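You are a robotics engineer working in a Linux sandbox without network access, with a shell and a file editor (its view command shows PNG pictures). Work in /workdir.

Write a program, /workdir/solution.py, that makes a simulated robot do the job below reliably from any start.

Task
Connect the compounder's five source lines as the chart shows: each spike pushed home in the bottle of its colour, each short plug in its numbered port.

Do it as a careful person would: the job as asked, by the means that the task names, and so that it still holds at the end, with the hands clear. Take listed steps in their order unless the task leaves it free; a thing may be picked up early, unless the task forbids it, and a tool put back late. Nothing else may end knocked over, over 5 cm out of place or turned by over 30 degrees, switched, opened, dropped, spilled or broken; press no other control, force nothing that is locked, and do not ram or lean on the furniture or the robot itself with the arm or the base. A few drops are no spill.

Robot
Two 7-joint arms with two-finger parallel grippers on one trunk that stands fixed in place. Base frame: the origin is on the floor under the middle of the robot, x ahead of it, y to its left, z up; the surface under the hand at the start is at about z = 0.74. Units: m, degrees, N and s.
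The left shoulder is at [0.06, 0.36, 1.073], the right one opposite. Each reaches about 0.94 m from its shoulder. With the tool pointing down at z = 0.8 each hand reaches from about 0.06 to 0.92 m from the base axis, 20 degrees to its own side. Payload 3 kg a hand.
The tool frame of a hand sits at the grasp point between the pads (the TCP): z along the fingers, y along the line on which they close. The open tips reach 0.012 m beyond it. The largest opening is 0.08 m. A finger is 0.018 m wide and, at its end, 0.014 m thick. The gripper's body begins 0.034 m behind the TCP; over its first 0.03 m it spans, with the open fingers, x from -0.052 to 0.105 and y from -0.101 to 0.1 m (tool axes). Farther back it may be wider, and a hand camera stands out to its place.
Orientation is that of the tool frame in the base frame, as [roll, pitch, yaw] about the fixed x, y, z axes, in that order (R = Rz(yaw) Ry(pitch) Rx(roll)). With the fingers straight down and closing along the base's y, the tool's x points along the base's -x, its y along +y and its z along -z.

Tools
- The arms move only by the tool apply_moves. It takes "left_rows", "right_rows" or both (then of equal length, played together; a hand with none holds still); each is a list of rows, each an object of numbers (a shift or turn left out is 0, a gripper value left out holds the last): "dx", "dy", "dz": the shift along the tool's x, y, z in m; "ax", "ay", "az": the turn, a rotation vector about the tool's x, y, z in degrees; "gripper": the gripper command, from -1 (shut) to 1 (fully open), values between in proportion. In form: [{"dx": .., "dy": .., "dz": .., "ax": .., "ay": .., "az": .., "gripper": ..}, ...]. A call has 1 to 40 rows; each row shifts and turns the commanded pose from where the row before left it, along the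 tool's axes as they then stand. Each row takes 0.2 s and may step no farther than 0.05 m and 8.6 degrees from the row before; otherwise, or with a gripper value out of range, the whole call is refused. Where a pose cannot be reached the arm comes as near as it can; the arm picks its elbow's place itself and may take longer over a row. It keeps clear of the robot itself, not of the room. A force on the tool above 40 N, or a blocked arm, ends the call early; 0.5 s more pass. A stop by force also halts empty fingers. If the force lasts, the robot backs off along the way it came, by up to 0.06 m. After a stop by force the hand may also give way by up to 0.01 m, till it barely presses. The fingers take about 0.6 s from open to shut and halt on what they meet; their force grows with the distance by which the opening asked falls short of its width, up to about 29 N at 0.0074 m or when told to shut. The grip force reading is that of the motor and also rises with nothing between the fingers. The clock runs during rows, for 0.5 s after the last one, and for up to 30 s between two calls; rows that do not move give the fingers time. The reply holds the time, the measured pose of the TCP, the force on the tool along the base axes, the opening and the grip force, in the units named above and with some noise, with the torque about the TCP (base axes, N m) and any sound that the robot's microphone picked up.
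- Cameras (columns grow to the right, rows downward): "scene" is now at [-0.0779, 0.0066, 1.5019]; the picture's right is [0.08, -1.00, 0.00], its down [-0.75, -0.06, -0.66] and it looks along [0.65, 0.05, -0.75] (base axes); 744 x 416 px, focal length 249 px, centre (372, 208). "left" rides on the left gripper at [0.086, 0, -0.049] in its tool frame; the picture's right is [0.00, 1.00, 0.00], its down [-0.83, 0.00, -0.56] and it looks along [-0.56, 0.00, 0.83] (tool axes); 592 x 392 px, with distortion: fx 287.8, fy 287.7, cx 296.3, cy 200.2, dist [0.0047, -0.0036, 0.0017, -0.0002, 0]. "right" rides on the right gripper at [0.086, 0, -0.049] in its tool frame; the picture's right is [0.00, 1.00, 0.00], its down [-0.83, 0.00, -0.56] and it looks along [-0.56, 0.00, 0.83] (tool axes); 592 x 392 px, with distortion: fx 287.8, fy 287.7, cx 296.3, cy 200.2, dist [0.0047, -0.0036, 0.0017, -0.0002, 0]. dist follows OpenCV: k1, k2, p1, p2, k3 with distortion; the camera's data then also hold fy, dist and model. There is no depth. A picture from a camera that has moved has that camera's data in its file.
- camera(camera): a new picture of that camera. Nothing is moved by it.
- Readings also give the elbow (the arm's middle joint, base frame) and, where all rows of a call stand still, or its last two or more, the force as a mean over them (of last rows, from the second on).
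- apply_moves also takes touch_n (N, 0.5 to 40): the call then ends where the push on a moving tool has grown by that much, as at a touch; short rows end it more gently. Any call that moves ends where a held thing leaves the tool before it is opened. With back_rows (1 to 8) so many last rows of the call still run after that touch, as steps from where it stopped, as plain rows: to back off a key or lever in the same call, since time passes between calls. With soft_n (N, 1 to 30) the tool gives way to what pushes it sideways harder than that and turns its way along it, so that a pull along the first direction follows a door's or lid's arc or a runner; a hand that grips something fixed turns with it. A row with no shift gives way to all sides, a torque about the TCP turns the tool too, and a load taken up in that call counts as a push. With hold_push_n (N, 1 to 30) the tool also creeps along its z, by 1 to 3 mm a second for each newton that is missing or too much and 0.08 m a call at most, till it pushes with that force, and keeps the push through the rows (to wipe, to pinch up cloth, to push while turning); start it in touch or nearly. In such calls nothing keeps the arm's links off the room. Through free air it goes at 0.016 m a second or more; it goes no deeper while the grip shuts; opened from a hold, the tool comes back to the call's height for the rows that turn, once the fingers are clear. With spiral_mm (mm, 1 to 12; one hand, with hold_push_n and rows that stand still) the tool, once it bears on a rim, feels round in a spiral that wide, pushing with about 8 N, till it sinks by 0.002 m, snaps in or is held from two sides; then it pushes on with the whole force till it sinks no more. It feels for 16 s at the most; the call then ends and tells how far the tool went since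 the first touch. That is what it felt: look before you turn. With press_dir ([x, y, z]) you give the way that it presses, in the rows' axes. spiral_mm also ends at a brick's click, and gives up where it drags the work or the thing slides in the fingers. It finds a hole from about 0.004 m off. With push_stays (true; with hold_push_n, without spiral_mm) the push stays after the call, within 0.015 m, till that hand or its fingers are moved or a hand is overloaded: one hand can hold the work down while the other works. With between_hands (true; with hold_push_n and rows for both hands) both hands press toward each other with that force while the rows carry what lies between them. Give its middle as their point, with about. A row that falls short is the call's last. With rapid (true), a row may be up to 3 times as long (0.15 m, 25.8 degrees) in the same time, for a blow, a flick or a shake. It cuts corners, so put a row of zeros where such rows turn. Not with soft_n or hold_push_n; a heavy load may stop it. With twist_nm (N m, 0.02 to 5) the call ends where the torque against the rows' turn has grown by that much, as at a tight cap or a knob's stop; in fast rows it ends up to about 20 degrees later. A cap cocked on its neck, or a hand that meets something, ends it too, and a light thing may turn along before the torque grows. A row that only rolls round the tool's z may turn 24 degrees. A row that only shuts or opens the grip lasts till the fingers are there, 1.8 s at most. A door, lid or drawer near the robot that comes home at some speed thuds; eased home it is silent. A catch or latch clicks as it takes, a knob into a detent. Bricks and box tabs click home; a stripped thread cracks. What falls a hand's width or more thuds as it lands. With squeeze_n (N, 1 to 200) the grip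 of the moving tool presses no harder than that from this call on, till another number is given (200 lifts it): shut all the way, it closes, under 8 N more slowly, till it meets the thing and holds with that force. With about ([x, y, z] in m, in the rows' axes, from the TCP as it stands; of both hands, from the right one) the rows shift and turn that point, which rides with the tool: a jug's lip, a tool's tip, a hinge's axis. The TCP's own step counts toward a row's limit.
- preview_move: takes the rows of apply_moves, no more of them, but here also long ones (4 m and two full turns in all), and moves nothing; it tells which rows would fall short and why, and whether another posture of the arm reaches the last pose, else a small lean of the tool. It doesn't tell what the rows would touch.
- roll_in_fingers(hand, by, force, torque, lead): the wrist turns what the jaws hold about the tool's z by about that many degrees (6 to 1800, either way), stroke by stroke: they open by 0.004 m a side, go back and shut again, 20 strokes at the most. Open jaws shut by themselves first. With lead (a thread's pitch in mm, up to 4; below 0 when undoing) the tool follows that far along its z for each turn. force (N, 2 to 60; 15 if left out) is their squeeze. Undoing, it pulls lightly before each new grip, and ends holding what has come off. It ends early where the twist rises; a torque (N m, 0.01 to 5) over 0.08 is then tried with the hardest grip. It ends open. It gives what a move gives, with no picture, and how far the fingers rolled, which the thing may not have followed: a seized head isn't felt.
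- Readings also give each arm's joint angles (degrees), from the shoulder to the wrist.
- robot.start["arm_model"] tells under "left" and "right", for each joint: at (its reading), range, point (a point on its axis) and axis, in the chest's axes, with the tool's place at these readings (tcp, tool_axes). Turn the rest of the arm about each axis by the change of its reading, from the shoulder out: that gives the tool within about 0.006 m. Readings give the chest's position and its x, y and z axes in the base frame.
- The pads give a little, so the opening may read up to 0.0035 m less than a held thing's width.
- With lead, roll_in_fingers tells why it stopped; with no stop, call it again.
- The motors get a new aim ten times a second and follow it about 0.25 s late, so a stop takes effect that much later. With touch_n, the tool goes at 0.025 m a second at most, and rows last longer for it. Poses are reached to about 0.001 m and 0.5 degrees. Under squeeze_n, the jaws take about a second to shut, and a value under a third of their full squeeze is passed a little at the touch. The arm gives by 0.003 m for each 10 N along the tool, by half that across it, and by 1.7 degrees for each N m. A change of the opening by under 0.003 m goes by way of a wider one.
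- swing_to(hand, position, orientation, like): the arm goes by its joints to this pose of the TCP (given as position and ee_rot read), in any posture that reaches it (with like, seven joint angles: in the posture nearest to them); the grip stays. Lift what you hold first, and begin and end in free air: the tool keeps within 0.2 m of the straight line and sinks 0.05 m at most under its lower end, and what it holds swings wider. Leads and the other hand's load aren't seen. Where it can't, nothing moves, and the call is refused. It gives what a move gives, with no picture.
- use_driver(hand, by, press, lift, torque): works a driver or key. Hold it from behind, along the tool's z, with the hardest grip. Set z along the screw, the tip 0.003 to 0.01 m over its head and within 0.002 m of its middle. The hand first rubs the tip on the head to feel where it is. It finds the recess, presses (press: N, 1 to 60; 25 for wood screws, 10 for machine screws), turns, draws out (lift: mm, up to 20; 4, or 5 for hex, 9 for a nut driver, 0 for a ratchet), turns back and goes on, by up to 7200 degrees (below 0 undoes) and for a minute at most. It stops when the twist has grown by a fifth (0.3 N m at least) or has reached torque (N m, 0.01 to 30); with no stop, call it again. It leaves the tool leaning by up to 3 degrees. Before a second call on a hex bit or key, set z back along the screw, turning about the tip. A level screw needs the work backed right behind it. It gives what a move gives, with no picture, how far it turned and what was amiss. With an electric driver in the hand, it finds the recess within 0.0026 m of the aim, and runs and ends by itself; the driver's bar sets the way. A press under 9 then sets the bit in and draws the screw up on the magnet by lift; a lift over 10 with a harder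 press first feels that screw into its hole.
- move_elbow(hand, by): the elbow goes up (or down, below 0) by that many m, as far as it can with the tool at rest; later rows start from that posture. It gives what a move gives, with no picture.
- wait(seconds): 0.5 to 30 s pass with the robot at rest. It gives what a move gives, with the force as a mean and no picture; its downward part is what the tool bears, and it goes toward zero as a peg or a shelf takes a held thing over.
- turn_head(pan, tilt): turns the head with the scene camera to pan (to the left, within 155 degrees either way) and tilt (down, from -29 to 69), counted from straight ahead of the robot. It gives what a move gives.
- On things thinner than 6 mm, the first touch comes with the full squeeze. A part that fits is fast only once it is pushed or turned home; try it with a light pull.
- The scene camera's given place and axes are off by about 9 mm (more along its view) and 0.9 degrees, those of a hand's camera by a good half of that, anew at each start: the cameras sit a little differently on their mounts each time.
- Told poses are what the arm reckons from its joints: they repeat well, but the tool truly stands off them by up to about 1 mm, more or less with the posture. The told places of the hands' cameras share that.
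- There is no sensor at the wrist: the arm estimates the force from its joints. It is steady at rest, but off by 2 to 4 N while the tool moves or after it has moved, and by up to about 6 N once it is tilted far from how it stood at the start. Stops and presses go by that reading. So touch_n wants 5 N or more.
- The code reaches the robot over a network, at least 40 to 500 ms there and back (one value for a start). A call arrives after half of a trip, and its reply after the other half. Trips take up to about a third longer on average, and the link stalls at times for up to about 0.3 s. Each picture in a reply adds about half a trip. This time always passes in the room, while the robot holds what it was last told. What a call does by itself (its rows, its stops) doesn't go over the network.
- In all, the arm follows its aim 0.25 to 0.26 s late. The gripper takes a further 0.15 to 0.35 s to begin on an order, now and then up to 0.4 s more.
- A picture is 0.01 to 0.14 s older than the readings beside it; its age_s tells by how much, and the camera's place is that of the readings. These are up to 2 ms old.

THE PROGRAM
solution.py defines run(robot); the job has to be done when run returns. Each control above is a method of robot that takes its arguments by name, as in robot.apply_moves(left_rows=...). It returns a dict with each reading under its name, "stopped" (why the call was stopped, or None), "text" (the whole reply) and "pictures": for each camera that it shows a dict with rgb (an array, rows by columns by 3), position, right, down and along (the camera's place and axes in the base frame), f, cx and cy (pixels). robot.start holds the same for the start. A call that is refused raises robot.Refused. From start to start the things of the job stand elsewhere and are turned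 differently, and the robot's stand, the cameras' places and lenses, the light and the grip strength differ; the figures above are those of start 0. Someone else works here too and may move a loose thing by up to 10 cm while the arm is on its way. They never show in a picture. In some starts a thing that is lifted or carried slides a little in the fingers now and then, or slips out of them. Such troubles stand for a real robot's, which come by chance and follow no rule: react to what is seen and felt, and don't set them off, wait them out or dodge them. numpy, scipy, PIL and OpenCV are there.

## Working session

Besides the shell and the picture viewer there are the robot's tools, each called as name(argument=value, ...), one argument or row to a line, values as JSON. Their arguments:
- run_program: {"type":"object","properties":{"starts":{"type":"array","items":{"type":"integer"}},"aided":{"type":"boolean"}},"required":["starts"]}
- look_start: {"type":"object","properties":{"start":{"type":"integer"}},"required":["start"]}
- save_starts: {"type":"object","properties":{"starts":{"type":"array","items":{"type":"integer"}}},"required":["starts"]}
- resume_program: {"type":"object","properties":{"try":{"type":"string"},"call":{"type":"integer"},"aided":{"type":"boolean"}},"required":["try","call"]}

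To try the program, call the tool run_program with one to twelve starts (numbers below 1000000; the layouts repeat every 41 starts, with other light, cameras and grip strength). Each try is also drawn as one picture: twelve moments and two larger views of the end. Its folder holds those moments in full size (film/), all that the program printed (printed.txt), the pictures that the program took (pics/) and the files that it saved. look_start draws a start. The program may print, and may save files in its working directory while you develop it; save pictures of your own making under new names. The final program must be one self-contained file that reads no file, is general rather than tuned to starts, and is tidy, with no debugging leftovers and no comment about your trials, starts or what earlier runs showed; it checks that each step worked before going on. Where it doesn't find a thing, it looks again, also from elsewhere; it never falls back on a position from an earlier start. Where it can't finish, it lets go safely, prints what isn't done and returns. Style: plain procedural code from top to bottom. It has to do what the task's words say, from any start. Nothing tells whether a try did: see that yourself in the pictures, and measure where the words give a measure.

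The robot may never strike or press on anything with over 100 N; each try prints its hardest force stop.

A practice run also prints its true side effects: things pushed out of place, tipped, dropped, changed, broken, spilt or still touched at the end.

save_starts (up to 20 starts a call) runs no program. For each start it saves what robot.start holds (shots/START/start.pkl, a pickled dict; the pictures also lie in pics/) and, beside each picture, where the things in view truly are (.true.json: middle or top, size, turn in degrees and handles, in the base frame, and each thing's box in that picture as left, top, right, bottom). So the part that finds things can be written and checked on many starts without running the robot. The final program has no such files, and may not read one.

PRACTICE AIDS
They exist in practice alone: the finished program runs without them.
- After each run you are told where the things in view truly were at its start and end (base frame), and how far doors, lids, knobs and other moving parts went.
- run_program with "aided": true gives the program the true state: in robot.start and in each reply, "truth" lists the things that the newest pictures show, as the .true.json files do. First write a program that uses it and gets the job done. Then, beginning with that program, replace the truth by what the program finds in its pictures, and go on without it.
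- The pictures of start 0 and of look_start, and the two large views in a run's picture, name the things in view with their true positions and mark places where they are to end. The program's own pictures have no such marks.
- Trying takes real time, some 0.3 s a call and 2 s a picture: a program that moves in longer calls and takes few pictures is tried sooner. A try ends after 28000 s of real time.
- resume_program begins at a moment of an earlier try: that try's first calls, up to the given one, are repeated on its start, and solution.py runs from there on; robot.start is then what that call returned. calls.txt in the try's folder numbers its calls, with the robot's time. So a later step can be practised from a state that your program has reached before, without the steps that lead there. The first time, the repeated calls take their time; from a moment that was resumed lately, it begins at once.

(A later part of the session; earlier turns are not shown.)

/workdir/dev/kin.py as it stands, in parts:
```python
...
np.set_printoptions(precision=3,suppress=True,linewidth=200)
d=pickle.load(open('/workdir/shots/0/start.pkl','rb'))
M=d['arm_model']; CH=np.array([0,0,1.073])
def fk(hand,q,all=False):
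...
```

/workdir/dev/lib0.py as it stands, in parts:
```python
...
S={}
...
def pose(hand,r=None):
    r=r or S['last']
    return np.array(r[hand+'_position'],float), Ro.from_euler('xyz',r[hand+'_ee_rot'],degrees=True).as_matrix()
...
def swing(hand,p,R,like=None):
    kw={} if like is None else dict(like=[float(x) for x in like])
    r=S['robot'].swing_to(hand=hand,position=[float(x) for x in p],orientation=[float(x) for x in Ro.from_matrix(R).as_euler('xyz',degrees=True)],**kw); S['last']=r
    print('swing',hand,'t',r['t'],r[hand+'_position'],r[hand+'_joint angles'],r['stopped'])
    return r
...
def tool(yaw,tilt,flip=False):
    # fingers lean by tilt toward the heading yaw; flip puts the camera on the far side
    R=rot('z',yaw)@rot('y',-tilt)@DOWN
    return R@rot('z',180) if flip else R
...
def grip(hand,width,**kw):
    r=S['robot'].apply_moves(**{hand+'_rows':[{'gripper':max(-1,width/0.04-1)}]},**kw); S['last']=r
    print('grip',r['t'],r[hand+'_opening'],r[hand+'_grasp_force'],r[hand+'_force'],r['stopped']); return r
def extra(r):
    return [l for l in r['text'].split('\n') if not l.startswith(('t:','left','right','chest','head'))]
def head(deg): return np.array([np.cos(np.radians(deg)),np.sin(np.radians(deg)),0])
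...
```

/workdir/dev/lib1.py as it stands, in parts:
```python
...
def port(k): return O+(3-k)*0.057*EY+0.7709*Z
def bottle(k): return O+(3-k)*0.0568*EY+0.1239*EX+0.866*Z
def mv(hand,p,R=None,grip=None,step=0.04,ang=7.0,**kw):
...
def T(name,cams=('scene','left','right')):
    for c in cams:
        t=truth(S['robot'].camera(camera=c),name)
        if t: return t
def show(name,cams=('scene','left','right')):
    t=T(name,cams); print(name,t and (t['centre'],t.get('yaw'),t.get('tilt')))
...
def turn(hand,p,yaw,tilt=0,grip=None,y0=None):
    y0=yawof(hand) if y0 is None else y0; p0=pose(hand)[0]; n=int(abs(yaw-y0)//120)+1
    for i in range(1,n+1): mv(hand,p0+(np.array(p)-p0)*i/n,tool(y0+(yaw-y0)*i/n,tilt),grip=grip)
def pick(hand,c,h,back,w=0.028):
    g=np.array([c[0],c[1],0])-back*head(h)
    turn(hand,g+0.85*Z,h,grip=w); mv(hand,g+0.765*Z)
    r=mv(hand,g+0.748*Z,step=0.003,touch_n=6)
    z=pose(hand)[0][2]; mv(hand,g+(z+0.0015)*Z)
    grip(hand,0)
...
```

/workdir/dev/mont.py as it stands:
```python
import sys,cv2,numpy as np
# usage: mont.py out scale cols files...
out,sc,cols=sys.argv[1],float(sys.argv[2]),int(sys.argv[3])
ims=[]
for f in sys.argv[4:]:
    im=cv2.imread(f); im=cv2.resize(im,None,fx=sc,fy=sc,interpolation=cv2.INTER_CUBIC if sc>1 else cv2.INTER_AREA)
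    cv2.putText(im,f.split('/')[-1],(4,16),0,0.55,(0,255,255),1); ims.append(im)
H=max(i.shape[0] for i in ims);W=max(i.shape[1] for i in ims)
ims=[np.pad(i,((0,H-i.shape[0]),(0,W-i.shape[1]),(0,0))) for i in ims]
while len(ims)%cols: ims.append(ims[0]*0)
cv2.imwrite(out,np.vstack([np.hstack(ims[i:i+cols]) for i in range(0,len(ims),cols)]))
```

```bash
cd /workdir; cat > dev/vw.py <<'E'
import pickle, numpy as np, cv2, sys
def load(f):
    d=pickle.load(open(f,'rb')); return list(d['r']['pictures'].values())[0]
def proj(c,P):
    X=(P-np.array(c['position']))@np.array([c['right'],c['down'],c['along']]).T
    x,y=X[...,0]/X[...,2],X[...,1]/X[...,2]
    k1,k2,p1,p2,k3=c.get('dist',[0]*5); r2=x*x+y*y; g=1+k1*r2+k2*r2*r2
    return np.stack([c['f']*(x*g+2*p1*x*y+p2*(r2+2*x*x))+c['cx'], c.get('fy',c['f'])*(y*g+p1*(r2+2*y*y)+2*p2*x*y)+c['cy']],-1)
def top(c,x0,x1,y0,y1,res=0.001,z=0.742):
    X,Y=np.meshgrid(np.arange(x1,x0,-res),np.arange(y1,y0,-res),indexing='ij')
    uv=proj(c,np.stack([X,Y,X*0+z],-1)).astype(np.float32)
    im=cv2.remap(c['rgb'],uv[...,0],uv[...,1],cv2.INTER_CUBIC)
    for x in np.arange(np.ceil(x0*20)/20,x1,0.05):
        i=int(round((x1-x)/res)); cv2.line(im,(0,i),(2000,i),(255,255,255),1); cv2.putText(im,f'{x:.2f}',(2,i-2),0,0.4,(255,255,0),1)
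    for y in np.arange(np.ceil(y0*20)/20,y1,0.05):
        i=int(round((y1-y)/res)); cv2.line(im,(i,0),(i,2000),(255,255,255),1); cv2.putText(im,f'{y:.2f}',(i+2,12),0,0.4,(255,255,0),1)
    return im
if __name__=='__main__':
    a=top(load('runs/008_start0/left1.pkl'),0.4,0.9,0.05,0.55); b=top(load('runs/008_start0/right1.pkl'),0.4,0.9,-0.5,0.0)
    cv2.imwrite('v/a.png',cv2.resize(np.hstack([a,b]),None,fx=1.4,fy=1.4)[:,:,::-1])
E
python dev/vw.py
```

```text
(no output)
```

View /workdir/v/a.png

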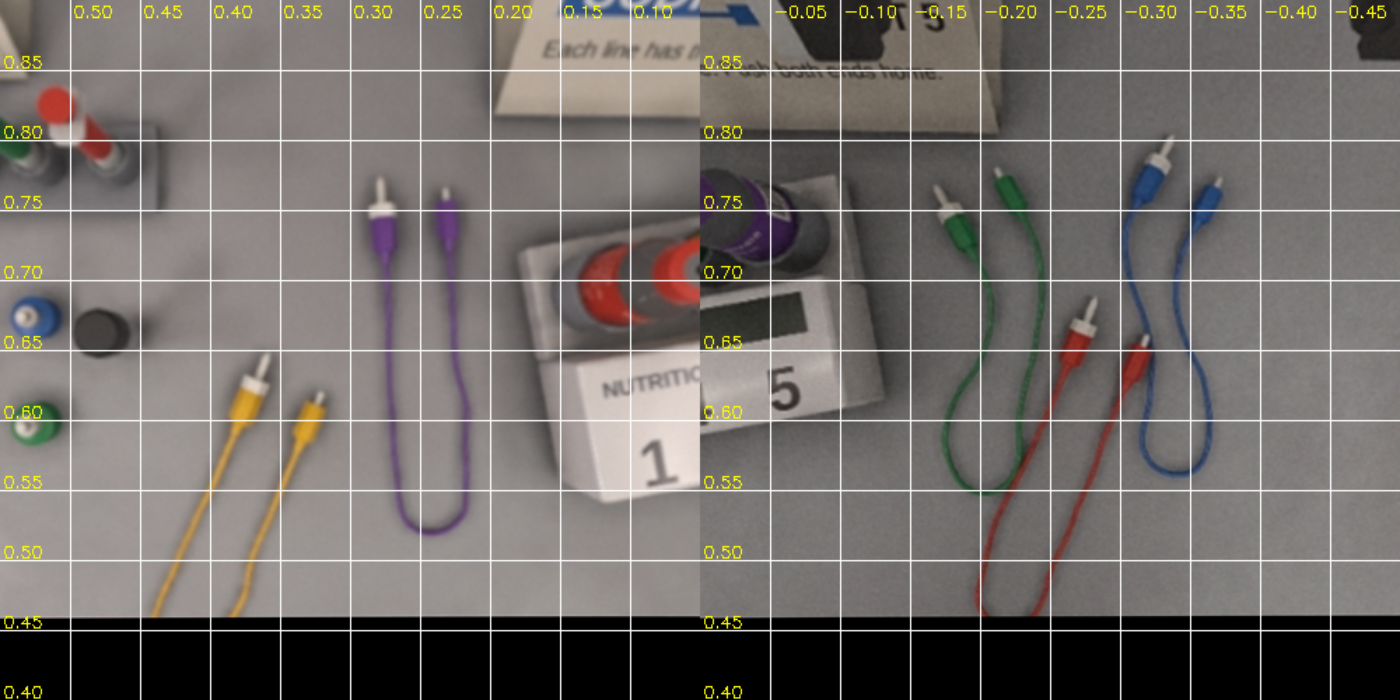

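```bash
cd /workdir; tail -3 runs/011_start0/calls.txt; cat >> dev/lib1.py <<'E'
def release(h,w=0.03):
    grip(h,w); mv(h,pose(h)[0]+0.1*Z)
def pinch(hand,c,h,w=0.024):
    g=np.array([c[0],c[1],0])
    turn(hand,g+0.88*Z,h,grip=w); mv(hand,g+0.762*Z)
    r=mv(hand,g+0.748*Z,step=0.003,touch_n=6)
    z=pose(hand)[0][2]; mv(hand,g+(z+0.0005)*Z)
    grip(hand,0)
def lay(h,far,near,n,yaw):
    # the end that hangs n below the hand lands at far; the hand comes down at near
    far=np.array(list(far)+[0]); near=np.array(list(near)+[0])
    turn(h,far+(0.74+n+0.05)*Z,yaw); S['robot'].wait(seconds=1)
    mv(h,far+(0.74+n-0.04)*Z,step=0.02)
    mv(h,near+0.80*Z,step=0.025)
def hd(t): return t['yaw']+90
E
cat > dev/e9.py <<'E'
def run(robot):
    S['robot']=robot; S['last']=robot.wait(seconds=0.5)
    h='left'
    release(h)
    pinch(h,[0.523,0.252],-90); robot.camera(camera=h)
    mv(h,[0.55,0.252,0.85]); mv(h,[0.62,0.26,1.06]); robot.camera(camera=h)
    show('purple line plug'); show('purple line spike')
    lay(h,[0.42,-0.12],[0.40,0.09],0.23,0)
    mv(h,[0.40,0.10,0.756]); robot.camera(camera=h); release(h)
    mv(h,[0.42,0.0,1.0],tool(0,-20)); robot.camera(camera=h)
    show('purple line plug'); show('purple line spike')
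E
cat dev/lib0.py dev/lib1.py dev/e9.py > solution.py
```

```text
54 60.4 s apply_moves
55 64.5 s apply_moves
56 64.8 s camera
```

resume_program(
  try="runs/011_start0",
  call=55,
  aided=true,
)

```text
start 0: the program ran to its end; ended at 101 s after 26 calls; force stops 0; side effects: none; picture: runs/012_start0/film.png
truly, at the start (base frame, m): red source line middle [0.536, -0.242, 0.743]; red line spike middle [0.664, -0.271, 0.747], turned -113.0 degrees; red line plug middle [0.645, -0.311, 0.746], turned -113.0 degrees; yellow source line middle [0.496, 0.404, 0.743]; yellow line spike middle [0.624, 0.374, 0.747], turned -113.0 degrees; yellow line plug middle [0.605, 0.335, 0.746], turned -113.0 degrees; blue source line middle [0.648, -0.331, 0.743]; blue line spike middle [0.78, -0.323, 0.747], turned -118.0 degrees; blue line plug middle [0.757, -0.361, 0.746], turned -118.0 degrees; green source line middle [0.635, -0.211, 0.743]; green line spike middle [0.745, -0.178, 0.747], turned -61.0 degrees; green line plug middle [0.764, -0.218, 0.746], turned -61.0 degrees; purple source line middle [0.614, 0.255, 0.743]; purple line spike middle [0.742, 0.286, 0.747], turned -86.0 degrees; purple line plug middle [0.743, 0.242, 0.746], turned -86.0 degrees; potassium bottle middle [0.688, 0.152, 0.814], turned -80.0 degrees
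truly, at the end (base frame, m): red source line middle [0.536, -0.242, 0.743]; red line spike middle [0.664, -0.271, 0.747], turned -113.0 degrees; red line plug middle [0.645, -0.311, 0.746], turned -113.0 degrees; yellow source line middle [0.424, 0.225, 0.747]; yellow line spike middle [0.455, 0.419, 0.747], turned -17.0 degrees; yellow line plug middle [0.557, 0.128, 0.772], turned -80.0 degrees; blue source line middle [0.648, -0.331, 0.743]; blue line spike middle [0.78, -0.323, 0.747], turned -118.0 degrees; blue line plug middle [0.757, -0.361, 0.746], turned -118.0 degrees; green source line middle [0.635, -0.211, 0.743]; green line spike middle [0.745, -0.178, 0.747], turned -61.0 degrees; green line plug middle [0.764, -0.218, 0.746], turned -61.0 degrees; purple source line middle [0.406, 0.016, 0.745]; purple line spike middle [0.357, -0.113, 0.747], turned -1.0 degrees; purple line plug middle [0.471, -0.108, 0.747], turned 11.0 degrees; nutrition compounder middle [0.665, 0.032, 0.771], turned -80.0 degrees
grip 67.2 0.0295 0.2 [-0.8, 0.5, 0.6] None
mv 75.8 [0.523  0.2528 0.7517] 0.0038 [1.2, 2.0, 0.5] ["stopped in row 5 (left hand): the force on the tool changed by as much as was asked; the commanded pose now lies on the row's line, as far along as the tool got"]
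grip 78.2 0.0027 29.0 [0.8, 2.5, 0.6] None
purple line plug ([0.659, 0.221, 0.841], -90.0, 9)
purple line spike ([0.647, 0.301, 0.838], -91.0, 6)
grip 96.3 0.0295 0.1 [-1.7, 1.7, 2.0] None
purple line plug ([0.471, -0.108, 0.747], 11.0, 91)
purple line spike ([0.357, -0.113, 0.747], -1.0, 90)
```

```bash
cd /workdir; ls runs/012_start0/pics | grep png; python dev/mont.py v/a.png 1 2 runs/012_start0/pics/0[1-9]*_left.png runs/012_start0/pics/00[1-9]_left.png 2>&1 | tail -1; tail -1 runs/012_start0/calls.txt
```

```text
079_left.png
082_left.png
083_scene.png
084_scene.png
092_left.png
097_left.png
098_scene.png
099_scene.png

81 101.0 s camera
```

```bash
cd /workdir; python dev/mont.py v/a.png 1 2 runs/012_start0/pics/*_left.png
```

```text
(no output)
```

View /workdir/v/a.png

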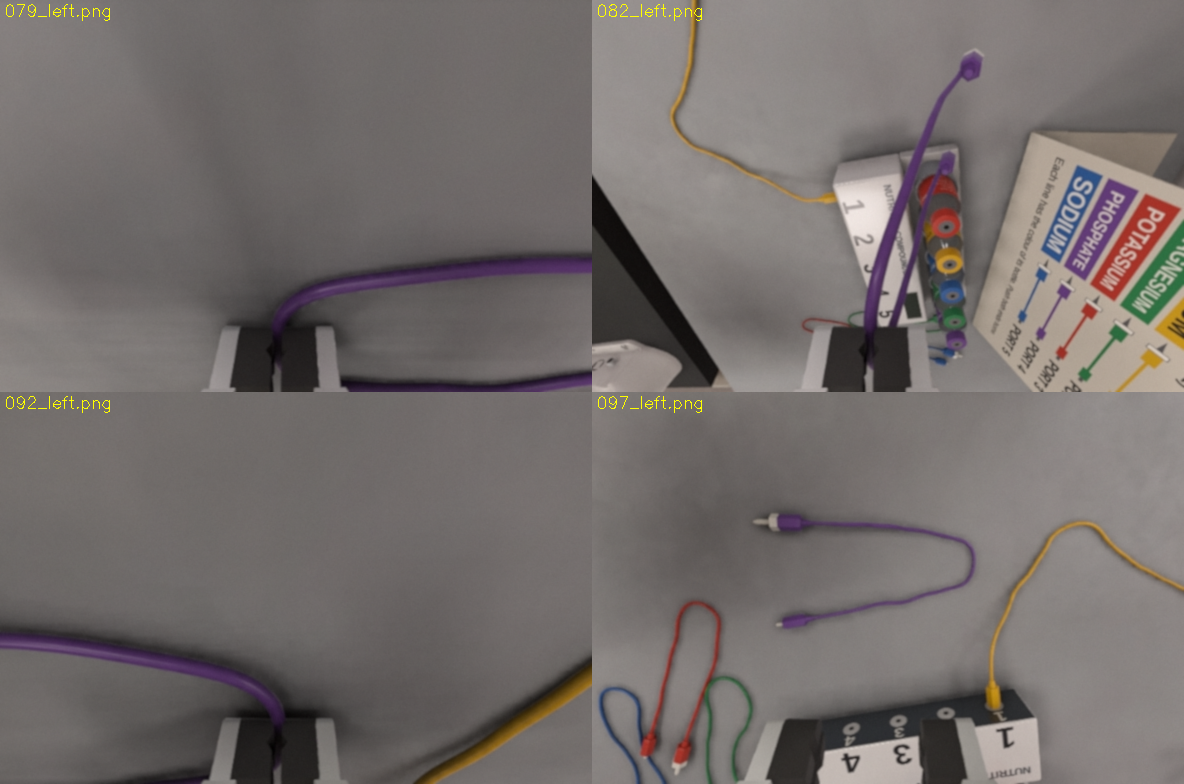

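```bash
cd /workdir; cat >> dev/lib1.py <<'E'
def park(h): 
    s=1 if h=='left' else -1
    mv(h,pose(h)[0]*[1,1,0]+1.0*Z); turn(h,[0.4,0.5*s,1.05],0)
def conn(col,kind,hint):
    t=T(f'{col} line {kind}'); hh=(t['yaw']+90-hint+90)%180-90+hint; print(col,kind,t['centre'],hh,t['tilt']); return t['centre'],hh
def plug_in2(h,k):
    p=port(k)+0.0067*Z
    mv(h,p-0.045*EX+0.04*Z,tool(YAW,0)); mv(h,p-0.045*EX); mv(h,p-0.029*EX)
    r=S['robot'].apply_moves(**{h+'_rows':[{}]*3},hold_push_n=18,spiral_mm=4,press_dir=[-1,0,0]); S['last']=r
    print(r['t'],(pose(h)[0]-p)@np.array([EX,EY,Z]).T,r[h+'_force'],extra(r))
    release(h)
def carry(h,far,k,yaw):
    mv(h,pose(h)[0]+0.45*Z)
    far=np.array(list(far)+[0]); d=head(yaw)
    turn(h,far+0.06*d+1.22*Z,yaw); S['robot'].wait(seconds=1)
    mv(h,far+0.06*d+1.13*Z,step=0.02)
    mv(h,port(k)-0.05*EX+0.05*Z,tool(YAW,0),step=0.025)
E
cat > dev/e10.py <<'E'
def run(robot):
    S['robot']=robot; S['last']=robot.wait(seconds=0.5)
    park('left'); h='right'
    c,y=conn('purple','plug',-80); pick(h,c,y,0.007); carry(h,[0.33,-0.34],4,50); plug_in2(h,4)
    pinch(h,[0.575,-0.284],-20); mv(h,pose(h)[0]+0.42*Z)
    lay(h,[0.31,0.25],[0.42,-0.03],0.36,-45); mv(h,[0.42,-0.04,0.756]); release(h)
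    mv(h,[0.35,-0.35,1.05]); c,y=conn('red','plug',-45); pick(h,c,y,0.007); mv(h,pose(h)[0]+0.06*Z); plug_in2(h,3)
    mv(h,[0.45,-0.35,1.05]); c,y=conn('blue','plug',-28); pick(h,c,y,0.007); carry(h,[0.50,-0.48],5,80); plug_in2(h,5)
    pinch(h,[0.551,-0.205],90); mv(h,[0.55,-0.22,0.85]); mv(h,[0.58,-0.25,1.06])
    lay(h,[0.62,-0.32],[0.60,-0.5],0.23,0); mv(h,[0.60,-0.51,0.756]); release(h)
    mv(h,[0.45,-0.45,1.05],tool(0,0)); c,y=conn('green','plug',90); pick(h,c,y,0.007); carry(h,[0.38,0.33],2,-50); plug_in2(h,2)
    mv(h,[0.4,0.0,1.1],tool(0,-20)); robot.camera(camera=h); park(h); r=robot.camera(camera='scene')
    for t in r['truth']: print(t['name'],t['centre'],t.get('yaw'),t.get('tilt'))
E
cat dev/lib0.py dev/lib1.py dev/e10.py > solution.py
```

```text
(no output)
```

resume_program(
  try="runs/012_start0",
  call=81,
  aided=true,
)

```text
start 0: the program ran to its end; ended at 312 s after 103 calls; force stops 0; side effects: none; picture: runs/013_start0/film.png
truly, at the start (base frame, m): red source line middle [0.536, -0.242, 0.743]; red line spike middle [0.664, -0.271, 0.747], turned -113.0 degrees; red line plug middle [0.645, -0.311, 0.746], turned -113.0 degrees; yellow source line middle [0.496, 0.404, 0.743]; yellow line spike middle [0.624, 0.374, 0.747], turned -113.0 degrees; yellow line plug middle [0.605, 0.335, 0.746], turned -113.0 degrees; blue source line middle [0.648, -0.331, 0.743]; blue line spike middle [0.78, -0.323, 0.747], turned -118.0 degrees; blue line plug middle [0.757, -0.361, 0.746], turned -118.0 degrees; green source line middle [0.635, -0.211, 0.743]; green line spike middle [0.745, -0.178, 0.747], turned -61.0 degrees; green line plug middle [0.764, -0.218, 0.746], turned -61.0 degrees; purple source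 line middle [0.614, 0.255, 0.743]; purple line spike middle [0.742, 0.286, 0.747], turned -86.0 degrees; purple line plug middle [0.743, 0.242, 0.746], turned -86.0 degrees; potassium bottle middle [0.688, 0.152, 0.814], turned -80.0 degrees
truly, at the end (base frame, m): red source line middle [0.402, 0.077, 0.749]; red line spike middle [0.324, 0.266, 0.747], turned 16.0 degrees; yellow source line middle [0.424, 0.225, 0.747]; yellow line spike middle [0.455, 0.419, 0.747], turned -17.0 degrees; yellow line plug middle [0.557, 0.128, 0.771], turned -80.0 degrees; blue source line middle [0.536, -0.263, 0.747]; blue line spike middle [0.485, -0.471, 0.747], turned 151.0 degrees; blue line plug middle [0.599, -0.096, 0.771], turned -79.0 degrees; green source line middle [0.411, 0.133, 0.75]; green line spike middle [0.408, 0.301, 0.752], turned 11.0 degrees; purple source line middle [0.42, -0.138, 0.749]; purple line spike middle [0.348, -0.334, 0.747], turned -16.0 degrees; purple line plug middle [0.588, -0.04, 0.771], turned 101.0 degrees; rotor disc middle [0.435, -0.602, 0.744], turned -80.0 degrees; pump roller middle [0.365, -0.638, 0.75], turned 90.0 degrees; pump roller middle [0.303, -0.638, 0.75], turned 90.0 degrees
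e measured one']
grip 199.8 0.0295 0.0 [-1.3, 0.2, 1.2] None
blue plug [0.757, -0.361, 0.746] -28.0 90
mv 211.1 [ 0.7509 -0.3578  0.7525] 0.0045 [-2.3, -0.2, 2.0] ["stopped in row 6 (right hand): the force on the tool changed by as much as was asked; the commanded pose now lies on the row's line, as far along as the tool got"]
grip 213.6 0.0137 29.1 [-0.8, 0.4, 2.0] None
236.0 [-0.0157  0.0001  0.001 ] [-3.4, 1.3, 1.6] ['the right tool went since the first touch: [0.0065, 0.0013, 0.0007]', 'heard: snap', 'stopped in row 3 (right hand): it sank and bears again, or is held from two sides; the commanded pose is now the measured one']
grip 237.4 0.0295 0.0 [-1.7, 0.5, 0.1] None
mv 245.2 [ 0.5511 -0.2045  0.7561] 0.0081 [-1.6, -1.0, 3.1] ["stopped in row 4 (right hand): the force on the tool changed by as much as was asked; the commanded pose now lies on the row's line, as far along as the tool got"]
grip 247.6 0.0 22.4 [-2.7, -0.7, 1.6] None
grip 263.6 0.03 0.2 [-1.6, 0.1, 0.7] None
green plug [0.767, -0.217, 0.746] 33.0 90
mv 276.4 [ 0.7609 -0.2208  0.7525] 0.0045 [-1.6, 0.4, 1.6] ["stopped in row 6 (right hand): the force on the tool changed by as much as was asked; the commanded pose now lies on the row's line, as far along as the tool got"]
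grip 278.8 0.0137 29.3 [-1.4, 1.2, 1.7] None
mv 286.2 [0.444  0.2436 1.2168] 0.0479 [-2.1, 0.6, 2.5] []
mv 289.3 [0.4358 0.2559 1.1899] 0.0684 [-0.9, 0.0, -0.2] []
301.1 [-0.0152 -0.0001  0.0009] [-2.9, 0.3, 1.5] ['the right tool went since the first touch: [0.0065, 0.0013, 0.0003]', 'heard: snap', 'stopped in row 3 (right hand): it sank and bears again, or is held from two sides; the commanded pose is now the measured one']
grip 302.3 0.0297 0.0 [-2.8, -0.7, 1.1] None
red source line [0.402, 0.077, 0.749] None None
red line spike [0.324, 0.266, 0.747] 16.0 90
red line plug [0.578, 0.016, 0.772] -80.0 89
yellow source line [0.424, 0.225, 0.747] None None
yellow line spike [0.455, 0.419, 0.747] -17.0 90
yellow line plug [0.557, 0.128, 0.771] -80.0 90
blue source line [0.536, -0.263, 0.747] None None
blue line spike [0.485, -0.471, 0.747] 151.0 90
blue line plug [0.599, -0.096, 0.771] -79.0 90
green source line [0.411, 0.133, 0.75] None None
green line spike [0.408, 0.301, 0.752] 11.0 97
green line plug [0.568, 0.072, 0.772] -79.0 90
purple source line [0.42, -0.138, 0.749] None None
purple line spike [0.348, -0.334, 0.747] -16.0 90
purple line plug [0.588, -0.04, 0.771] 101.0 90
rotor disc [0.435, -0.602, 0.744] -80.0 0
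```

```bash
cd /workdir; ls runs/013_start0/pics | grep png | tail -3; tail -1 runs/013_start0/calls.txt; python dev/mont.py v/a.png 1.2 2 $(ls runs/013_start0/pics/*.png | tail -2)
```

```text
198_scene.png
218_right.png
221_scene.png
184 311.8 s camera
```

View /workdir/v/a.png

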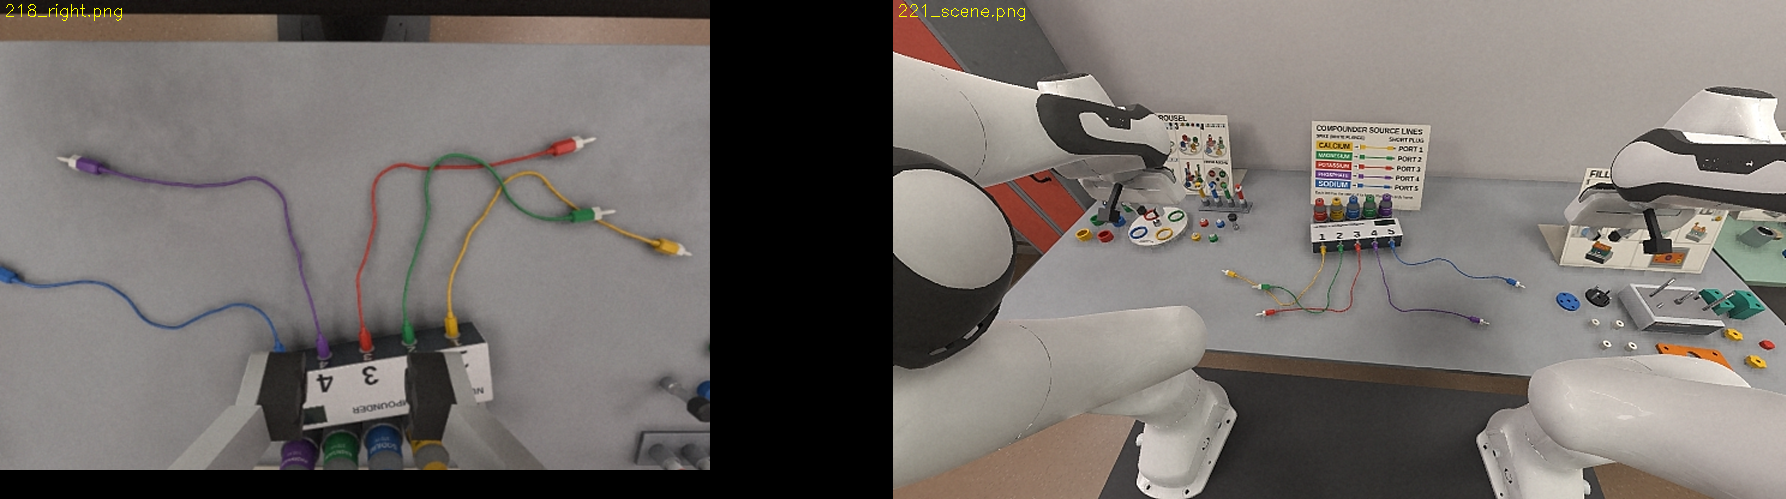

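```bash
cd /workdir; cat > dev/lib2.py <<'E'
M=pickle.load(open('/workdir/shots/0/start.pkl','rb'))['arm_model'] if False else None
CH=np.array([0,0,1.073]); rng=np.random.default_rng(0)
def rodr(a,th):
    K=np.array([[0,-a[2],a[1]],[a[2],0,-a[0]],[-a[1],a[0],0]])
    return np.eye(3)+np.sin(th)[:,None,None]*K+(1-np.cos(th))[:,None,None]*(K@K)
def fkb(hand,Q):
    m=M[hand]; n=len(Q); R=np.tile(np.eye(3),(n,1,1)); t=np.zeros((n,3)); P=[];A=[]
    for i in range(7):
        a=np.array(m['axis'][i]); a=a/np.linalg.norm(a); p=np.array(m['point'][i])
        P.append(R@p+t+CH); A.append(R@a)
        Ri=rodr(a,np.radians(Q[:,i]-m['at'][i])); t=t+np.einsum('nij,nj->ni',R,p-Ri@p); R=R@Ri
    return R@np.array(m['tcp'])+t+CH, R@np.array(m['tool_axes']).T, np.stack(P,1), np.stack(A,1)
def ikb(hand,p,R,Q,it=60):
    lo,hi=np.array(M[hand]['range']).T
    for _ in range(it):
        a,B,P,A=fkb(hand,Q)
        e=np.c_[p-a,0.3*Ro.from_matrix(R@B.transpose(0,2,1)).as_rotvec()]
        J=np.concatenate([np.cross(A,a[:,None]-P),0.3*A],2).transpose(0,2,1)
        dq=np.einsum('nij,ni->nj',J,np.linalg.solve(J@J.transpose(0,2,1)+1e-4*np.eye(6),e[...,None])[...,0])
        dq*=np.minimum(1,0.4/np.abs(dq).max(1,keepdims=True).clip(1e-9))
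        Q=np.clip(Q+np.degrees(dq),lo,hi)
    return Q,np.linalg.norm(e,axis=1),P
def best(hand,p,R,seed,spread=25):
    lo,hi=np.array(M[hand]['range']).T
    Q,e,P=ikb(hand,p,R,np.clip(np.array(seed)+rng.normal(0,spread,(40,7)),lo,hi),30)
    mg=np.where((e<5e-4)&(P[:,3,2]>1.03),np.minimum(Q-lo,hi-Q).min(1),-1); i=np.argmax(np.minimum(mg,25)-0.03*np.abs(Q-seed).max(1)); return Q[i],mg[i]
LEVEL=[60,60,-40,95,-125,43,0]
def joints(h): return np.array(S['last'][h+'_joint angles'])
def sw(h,p,R,q1):
    q0=joints(h); p0=pose(h)[0]
    for t in (1/3,2/3,1):
        q=q0+(q1-q0)*t; Rt=fkb(h,q[None])[1][0] if t<1 else R; pt=p0+(p-p0)*t
        q=ikb(h,pt,Rt,q[None])[0][0]; swing(h,pt,Rt,q)
def spike_in(h,k,b,off):
    R=tool(YAW+off,90,True); d=head(YAW+off); B=bottle(b)-0.0062*d
    mid=(port(k)+bottle(b))/2*[1,1,0]-0.18*EX+0.96*Z
    mv(h,pose(h)[0]+0.05*Z); turn(h,mid,YAW)
    q,mg=best(h,B+0.03*Z,R,LEVEL); print('level',q,mg)
    q=ikb(h,mid,R,q[None])[0][0]; sw(h,mid,R,q)
    mv(h,B-0.05*d+0.075*Z,R,step=0.02); print(S['last'][h+'_force']); mv(h,B+0.06*Z,R,step=0.02); print(S['last'][h+'_force'],joints(h)); mv(h,B+0.04*Z,R,step=0.01)
    S['robot'].camera(camera=h); S['robot'].camera(camera='scene')
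    r=S['robot'].apply_moves(**{h+'_rows':[{}]*3},hold_push_n=18,spiral_mm=4,press_dir=[-1,0,0]); S['last']=r
    print(r['t'],(pose(h)[0]-B)@np.array([EX,EY,Z]).T,r[h+'_force'],extra(r))
    grip(h,0.03); mv(h,pose(h)[0]-0.03*d,step=0.015); mv(h,pose(h)[0]-0.1*d+0.08*Z,step=0.02)
    p=pose(h)[0]-0.1*d+0.08*Z; mv(h,p); q,mg=best(h,p,tool(YAW,0),[20,0,10,120,0,50,30]); swing(h,p,tool(YAW,0),q)
E
python - <<'E'
import pickle
d=pickle.load(open('/workdir/shots/0/start.pkl','rb'))
open('/workdir/dev/lib2.py','a').write('M='+repr(d['arm_model'])+'\n')
E
cat > dev/e11.py <<'E'
def run(robot):
    S['robot']=robot; S['last']=robot.wait(seconds=0.5)
    h='right'; pick(h,[0.348,-0.334],-106,0.013); spike_in(h,4,5,-10)
    turn(h,[0.45,-0.4,0.95],-60); pick(h,[0.485,-0.471],-119,0.013); spike_in(h,5,3,-5)
    park(h); h='left'
    pick(h,[0.408,0.301],101,0.013); spike_in(h,2,4,0)
    r=robot.camera(camera='scene')
    for t in r['truth']: print(t['name'],t['centre'],t.get('yaw'),t.get('tilt'))
E
cat dev/lib0.py dev/lib1.py dev/lib2.py dev/e11.py > solution.py
```

```text
(no output)
```

resume_program(
  try="runs/013_start0",
  call=184,
  aided=true,
)

```text
start 0: the program ran to its end; ended at 462 s after 69 calls; force stops 0; side effects: none; picture: runs/014_start0/film.png
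truly, at the start (base frame, m): red source line middle [0.536, -0.242, 0.743]; red line spike middle [0.664, -0.271, 0.747], turned -113.0 degrees; red line plug middle [0.645, -0.311, 0.746], turned -113.0 degrees; yellow source line middle [0.496, 0.404, 0.743]; yellow line spike middle [0.624, 0.374, 0.747], turned -113.0 degrees; yellow line plug middle [0.605, 0.335, 0.746], turned -113.0 degrees; blue source line middle [0.648, -0.331, 0.743]; blue line spike middle [0.78, -0.323, 0.747], turned -118.0 degrees; blue line plug middle [0.757, -0.361, 0.746], turned -118.0 degrees; green source line middle [0.635, -0.211, 0.743]; green line spike middle [0.745, -0.178, 0.747], turned -61.0 degrees; green line plug middle [0.764, -0.218, 0.746], turned -61.0 degrees; purple source line middle [0.614, 0.255, 0.743]; purple line spike middle [0.742, 0.286, 0.747], turned -86.0 degrees; purple line plug middle [0.743, 0.242, 0.746], turned -86.0 degrees; potassium bottle middle [0.688, 0.152, 0.814], turned -80.0 degrees
truly, at the end (base frame, m): red source line middle [0.402, 0.077, 0.749]; red line spike middle [0.324, 0.266, 0.747], turned 16.0 degrees; yellow source line middle [0.424, 0.225, 0.747]; yellow line spike middle [0.456, 0.419, 0.747], turned -17.0 degrees; blue source line middle [0.659, -0.06, 0.843]; blue line spike middle [0.708, 0.04, 0.872], turned 94.0 degrees; blue line plug middle [0.599, -0.096, 0.772], turned -79.0 degrees; green source line middle [0.626, 0.079, 0.866]; green line spike middle [0.718, -0.016, 0.878], turned 91.0 degrees; purple source line middle [0.643, -0.121, 0.83]; purple line spike middle [0.729, -0.072, 0.872], turned -91.0 degrees; purple line plug middle [0.588, -0.04, 0.771], turned 101.0 degrees; rotor disc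 middle [0.435, -0.602, 0.744], turned -80.0 degrees; pump roller middle [0.365, -0.638, 0.75], turned 90.0 degrees; nutrition compounder middle [0.665, 0.032, 0.771], turned -80.0 degrees; magnesium bottle middle [0.718, -0.016, 0.814], turned -78.0 degrees
 10.3, -17.8, 135.0, -77.7, 66.3, -6.7] None
swing right t 385.5 [0.4804, -0.0599, 0.9603] [93.1, 10.8, -42.1, 150.9, -130.6, 70.7, -10.9] None
[0.4, -2.4, 1.7]
[-1.0, -2.4, 1.5] [  70.    47.   -36.9  101.4 -130.1   45.5   -8. ]
395.9 [0.0007 0.0002 0.0195] [-1.1, -2.7, 4.5] ['the right tool went since the first touch: [-0.0002, 0.0005, -0.0127]', 'heard: snap', 'stopped in row 3 (right hand): it sank and bears again, or is held from two sides; the commanded pose is now the measured one']
grip 397.3 0.0295 0.0 [-0.9, -1.7, 3.3] None
swing right t 406.2 [0.4736, 0.0179, 1.0459] [31.2, 3.6, 11.4, 117.9, -0.8, 58.6, 32.6] None
mv 419.3 [0.4108 0.2889 0.7555] 0.0075 [-0.4, 1.2, 1.7] ["stopped in row 6 (left hand): the force on the tool changed by as much as was asked; the commanded pose now lies on the row's line, as far along as the tool got"]
grip 422.4 0.0154 29.2 [0.3, 2.1, -0.1] None
level [  72.0692   55.3222  -39.8553   95.948  -104.083    47.3479  -20.9266] 43.67780682620471
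swing left t 428.9 [0.47, -0.0042, 0.9592] [57.2, 14.2, -7.8, 117.7, -30.1, 63.2, 22.6] None
swing left t 430.8 [0.4702, -0.0044, 0.9599] [79.4, 18.0, -22.5, 122.8, -61.1, 68.0, -6.1] None
swing left t 432.7 [0.4695, -0.0031, 0.96] [101.8, 23.3, -41.5, 136.0, -99.5, 69.5, -22.2] None
[-1.4, 1.0, -1.0]
[-1.3, 1.4, -1.7] [  72.1   51.1  -40.    97.6 -104.9   46.8  -23.6]
451.0 [ 0.0045 -0.0004  0.0254] [2.5, 0.5, 0.9] ['the left tool went since the first touch: [0.0047, 0.0008, -0.0139]', 'stopped in row 3 (left hand): it sank and bears again, or is held from two sides; the commanded pose is now the measured one']
grip 452.4 0.0303 0.0 [2.4, 0.3, -1.4] None
swing left t 460.9 [0.4909, -0.0574, 1.051] [45.6, 10.0, -1.5, 108.7, 0.1, 61.5, 54.7] None
red source line [0.402, 0.077, 0.749] None None
red line spike [0.324, 0.266, 0.747] 16.0 90
yellow source line [0.424, 0.225, 0.747] None None
yellow line spike [0.456, 0.419, 0.747] -17.0 90
blue source line [0.659, -0.06, 0.843] None None
blue line spike [0.708, 0.04, 0.872] 94.0 0
green source line [0.626, 0.079, 0.866] None None
green line spike [0.718, -0.016, 0.878] 91.0 0
purple source line [0.643, -0.121, 0.83] None None
purple line spike [0.729, -0.072, 0.872] -91.0 0
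rotor disc [0.435, -0.602, 0.744] -80.0 0
pump roller [0.365, -0.638, 0.75] 90.0 0
nutrition compounder [0.665, 0.032, 0.771] -80.0 0
magnesium bottle [0.718, -0.016, 0.814] -78.0 0
pump roller [0.303, -0.638, 0.75] 90.0 0
sodium bottle [0.708, 0.04, 0.814] -80.0 0
```

```bash
cd /workdir; cat runs/014_start0/printed.txt | cut -c1-200 | head -16; tail -1 runs/014_start0/calls.txt; python dev/mont.py v/a.png 1 3 $(ls runs/014_start0/pics/*.png | tail -7)
```

```text
mv 322.6 [ 0.3521 -0.3215  0.7523] 0.0043 [-1.8, 0.4, 0.5] ["stopped in row 6 (right hand): the force on the tool changed by as much as was asked; the commanded pose now lies on the row's line, as far
grip 325.0 0.0158 29.1 [-1.9, 0.1, 1.0] None
level [  71.728    52.1434  -45.895   107.6305 -133.3025   45.4144    4.8453] 30.697520188072417
swing right t 333.4 [0.484, -0.0874, 0.9609] [-12.5, 6.7, 51.8, 130.4, -32.8, 55.4, 12.0] None
swing right t 336.5 [0.4853, -0.0878, 0.9609] [55.3, 8.9, -6.7, 131.4, -61.7, 67.2, -9.8] None
swing right t 339.1 [0.4847, -0.0879, 0.9599] [107.2, 13.7, -57.4, 151.7, -125.7, 68.4, -9.6] None
[-0.9, -1.6, 2.0]
[0.0, -2.0, 2.5] [  72.1   47.6  -46.7  109.3 -135.2   44.5    3.3]
349.9 [ 0.0007 -0.0006  0.0192] [-0.8, -0.2, 4.0] ['the right tool went since the first touch: [-0.0002, 0.0001, -0.0127]', 'heard: snap', 'stopped in row 3 (right hand): it sank and bears again, or i
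grip 351.0 0.0307 0.1 [-0.7, -0.9, 2.5] None
swing right t 360.6 [0.4939, -0.0745, 1.0444] [24.3, -3.1, 9.0, 126.2, 0.5, 57.0, 22.4] None
mv 369.9 [ 0.4921 -0.4602  0.7524] 0.0045 [-2.2, 1.3, 0.1] ["stopped in row 6 (right hand): the force on the tool changed by as much as was asked; the commanded pose now lies on the row's line, as far
grip 372.3 0.0156 28.6 [-1.5, 0.7, 0.9] None
level [  69.3132   50.8661  -35.7677   99.8369 -129.3386   47.0984   -6.3304] 34.661415515724116
swing right t 381.2 [0.4793, -0.0599, 0.9599] [43.4, 9.2, 2.3, 125.4, -39.1, 62.9, 9.7] None
swing right t 383.2 [0.4797, -0.0594, 0.9599] [70.9, 10.3, -17.8, 135.0, -77.7, 66.3, -6.7] None
253 461.3 s camera
```

View /workdir/v/a.png

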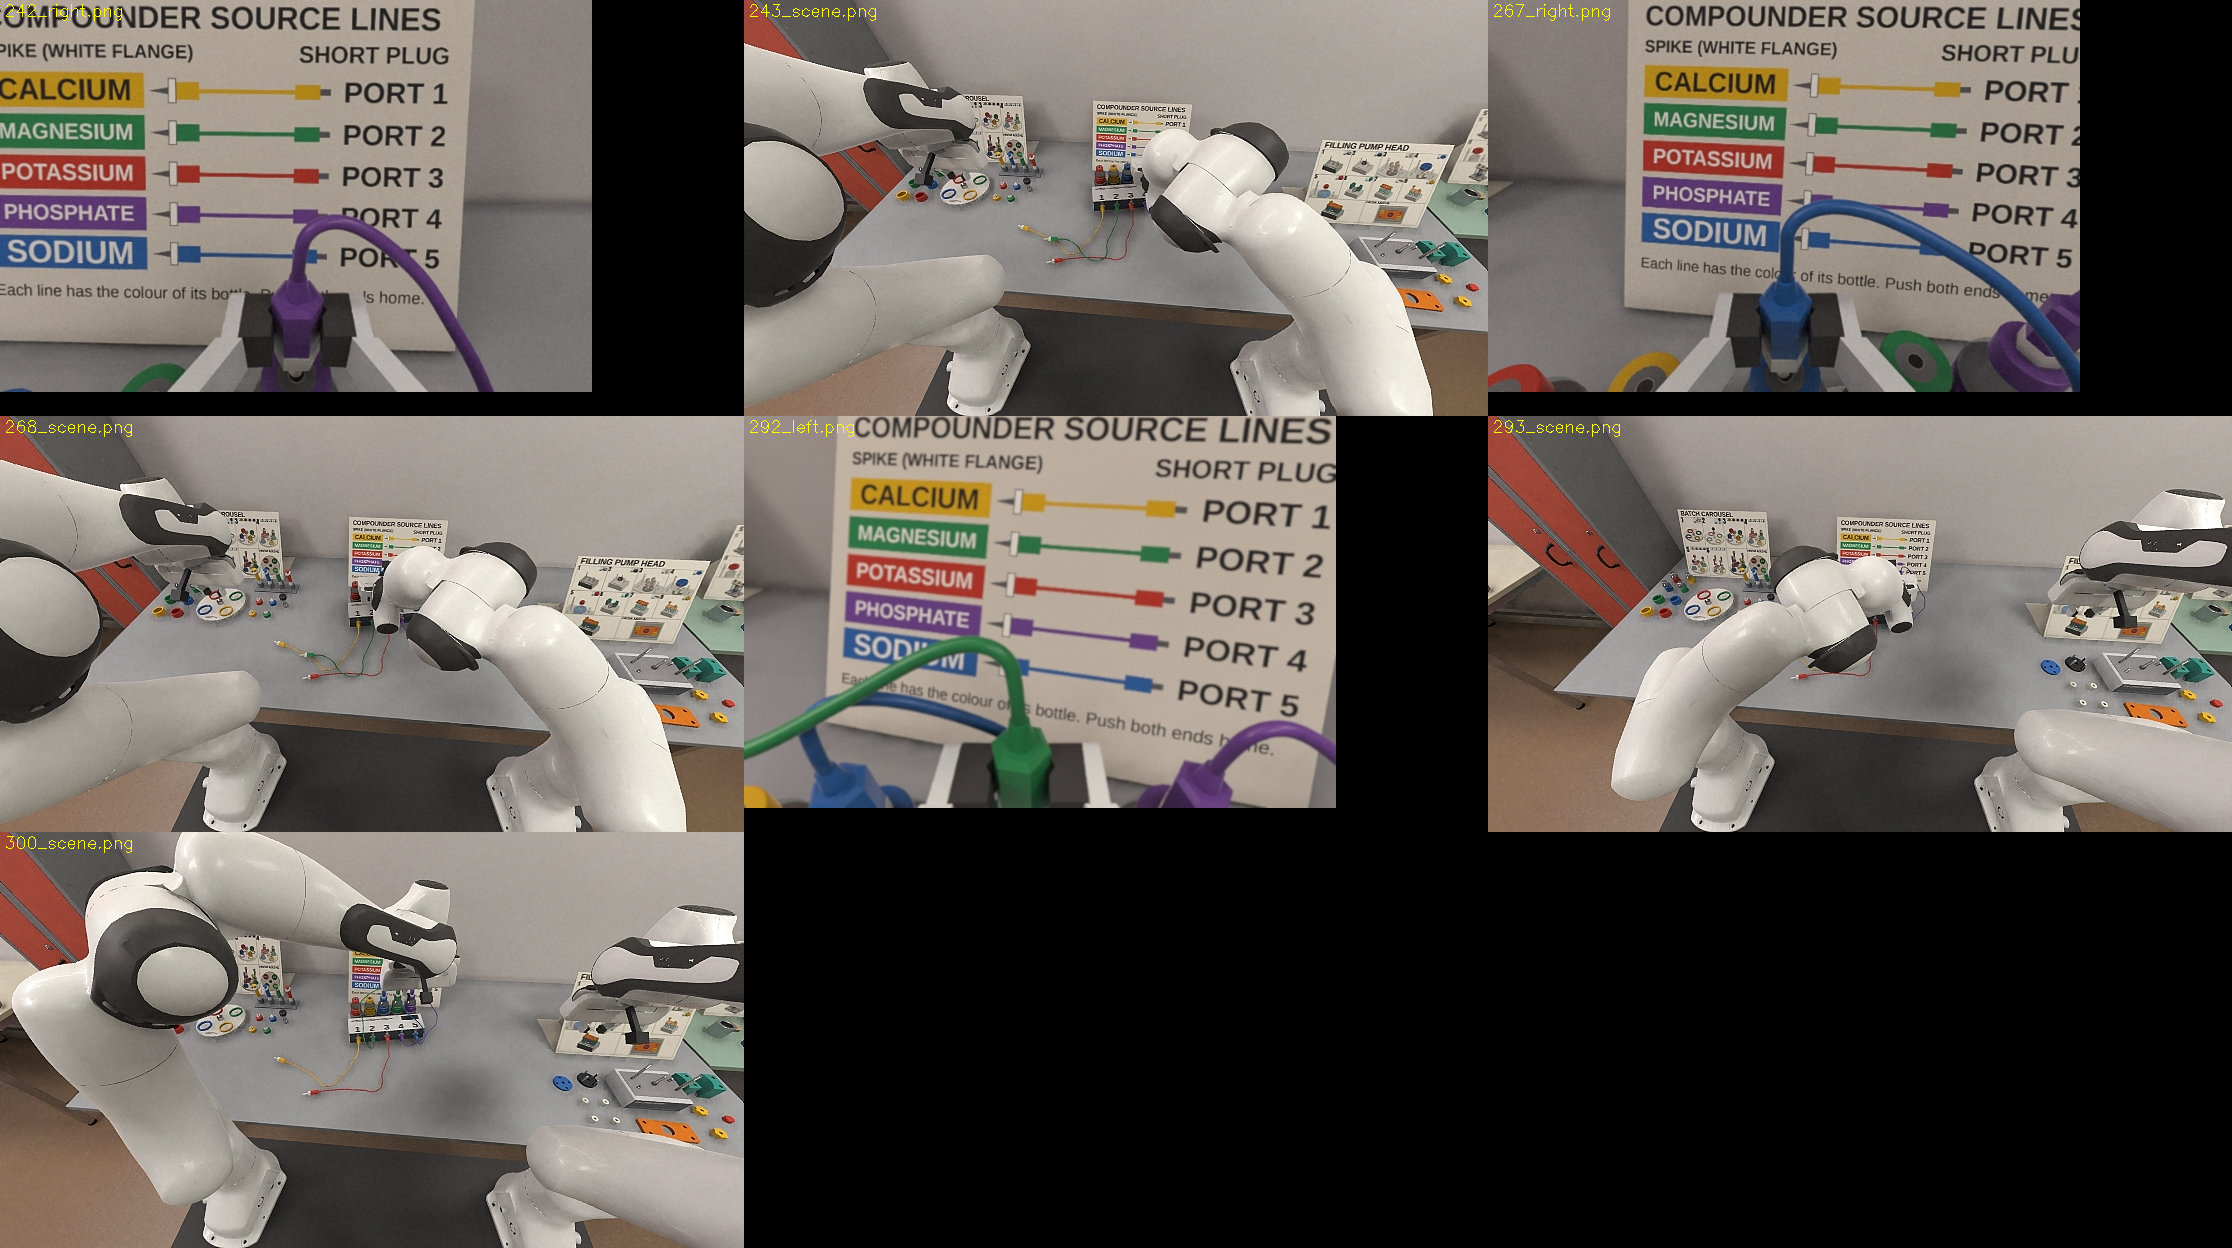

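```bash
cd /workdir; cat > dev/e11.py <<'E'
def run(robot):
    S['robot']=robot; S['last']=robot.wait(seconds=0.5)
    h='left'; mv(h,[0.52,0.0,1.06],tool(10,-10)); robot.camera(camera=h)
    pick(h,[0.456,0.419],73,0.013); spike_in(h,1,2,3)
    mv(h,[0.52,0.05,1.06],tool(10,-10)); robot.camera(camera=h)
    park(h); h='right'
    pick(h,[0.324,0.266],106,0.013); spike_in(h,3,1,0)
    mv(h,[0.52,0.05,1.06],tool(10,-10)); robot.camera(camera=h)
    mv(h,[0.45,0.0,0.93],tool(10,15)); robot.camera(camera=h)
    park(h)
    r=robot.camera(camera='scene')
    for t in r['truth']: print(t['name'],t['centre'],t.get('yaw'),t.get('tilt'))
E
cat dev/lib0.py dev/lib1.py dev/lib2.py dev/e11.py > solution.py
```

```text
(no output)
```

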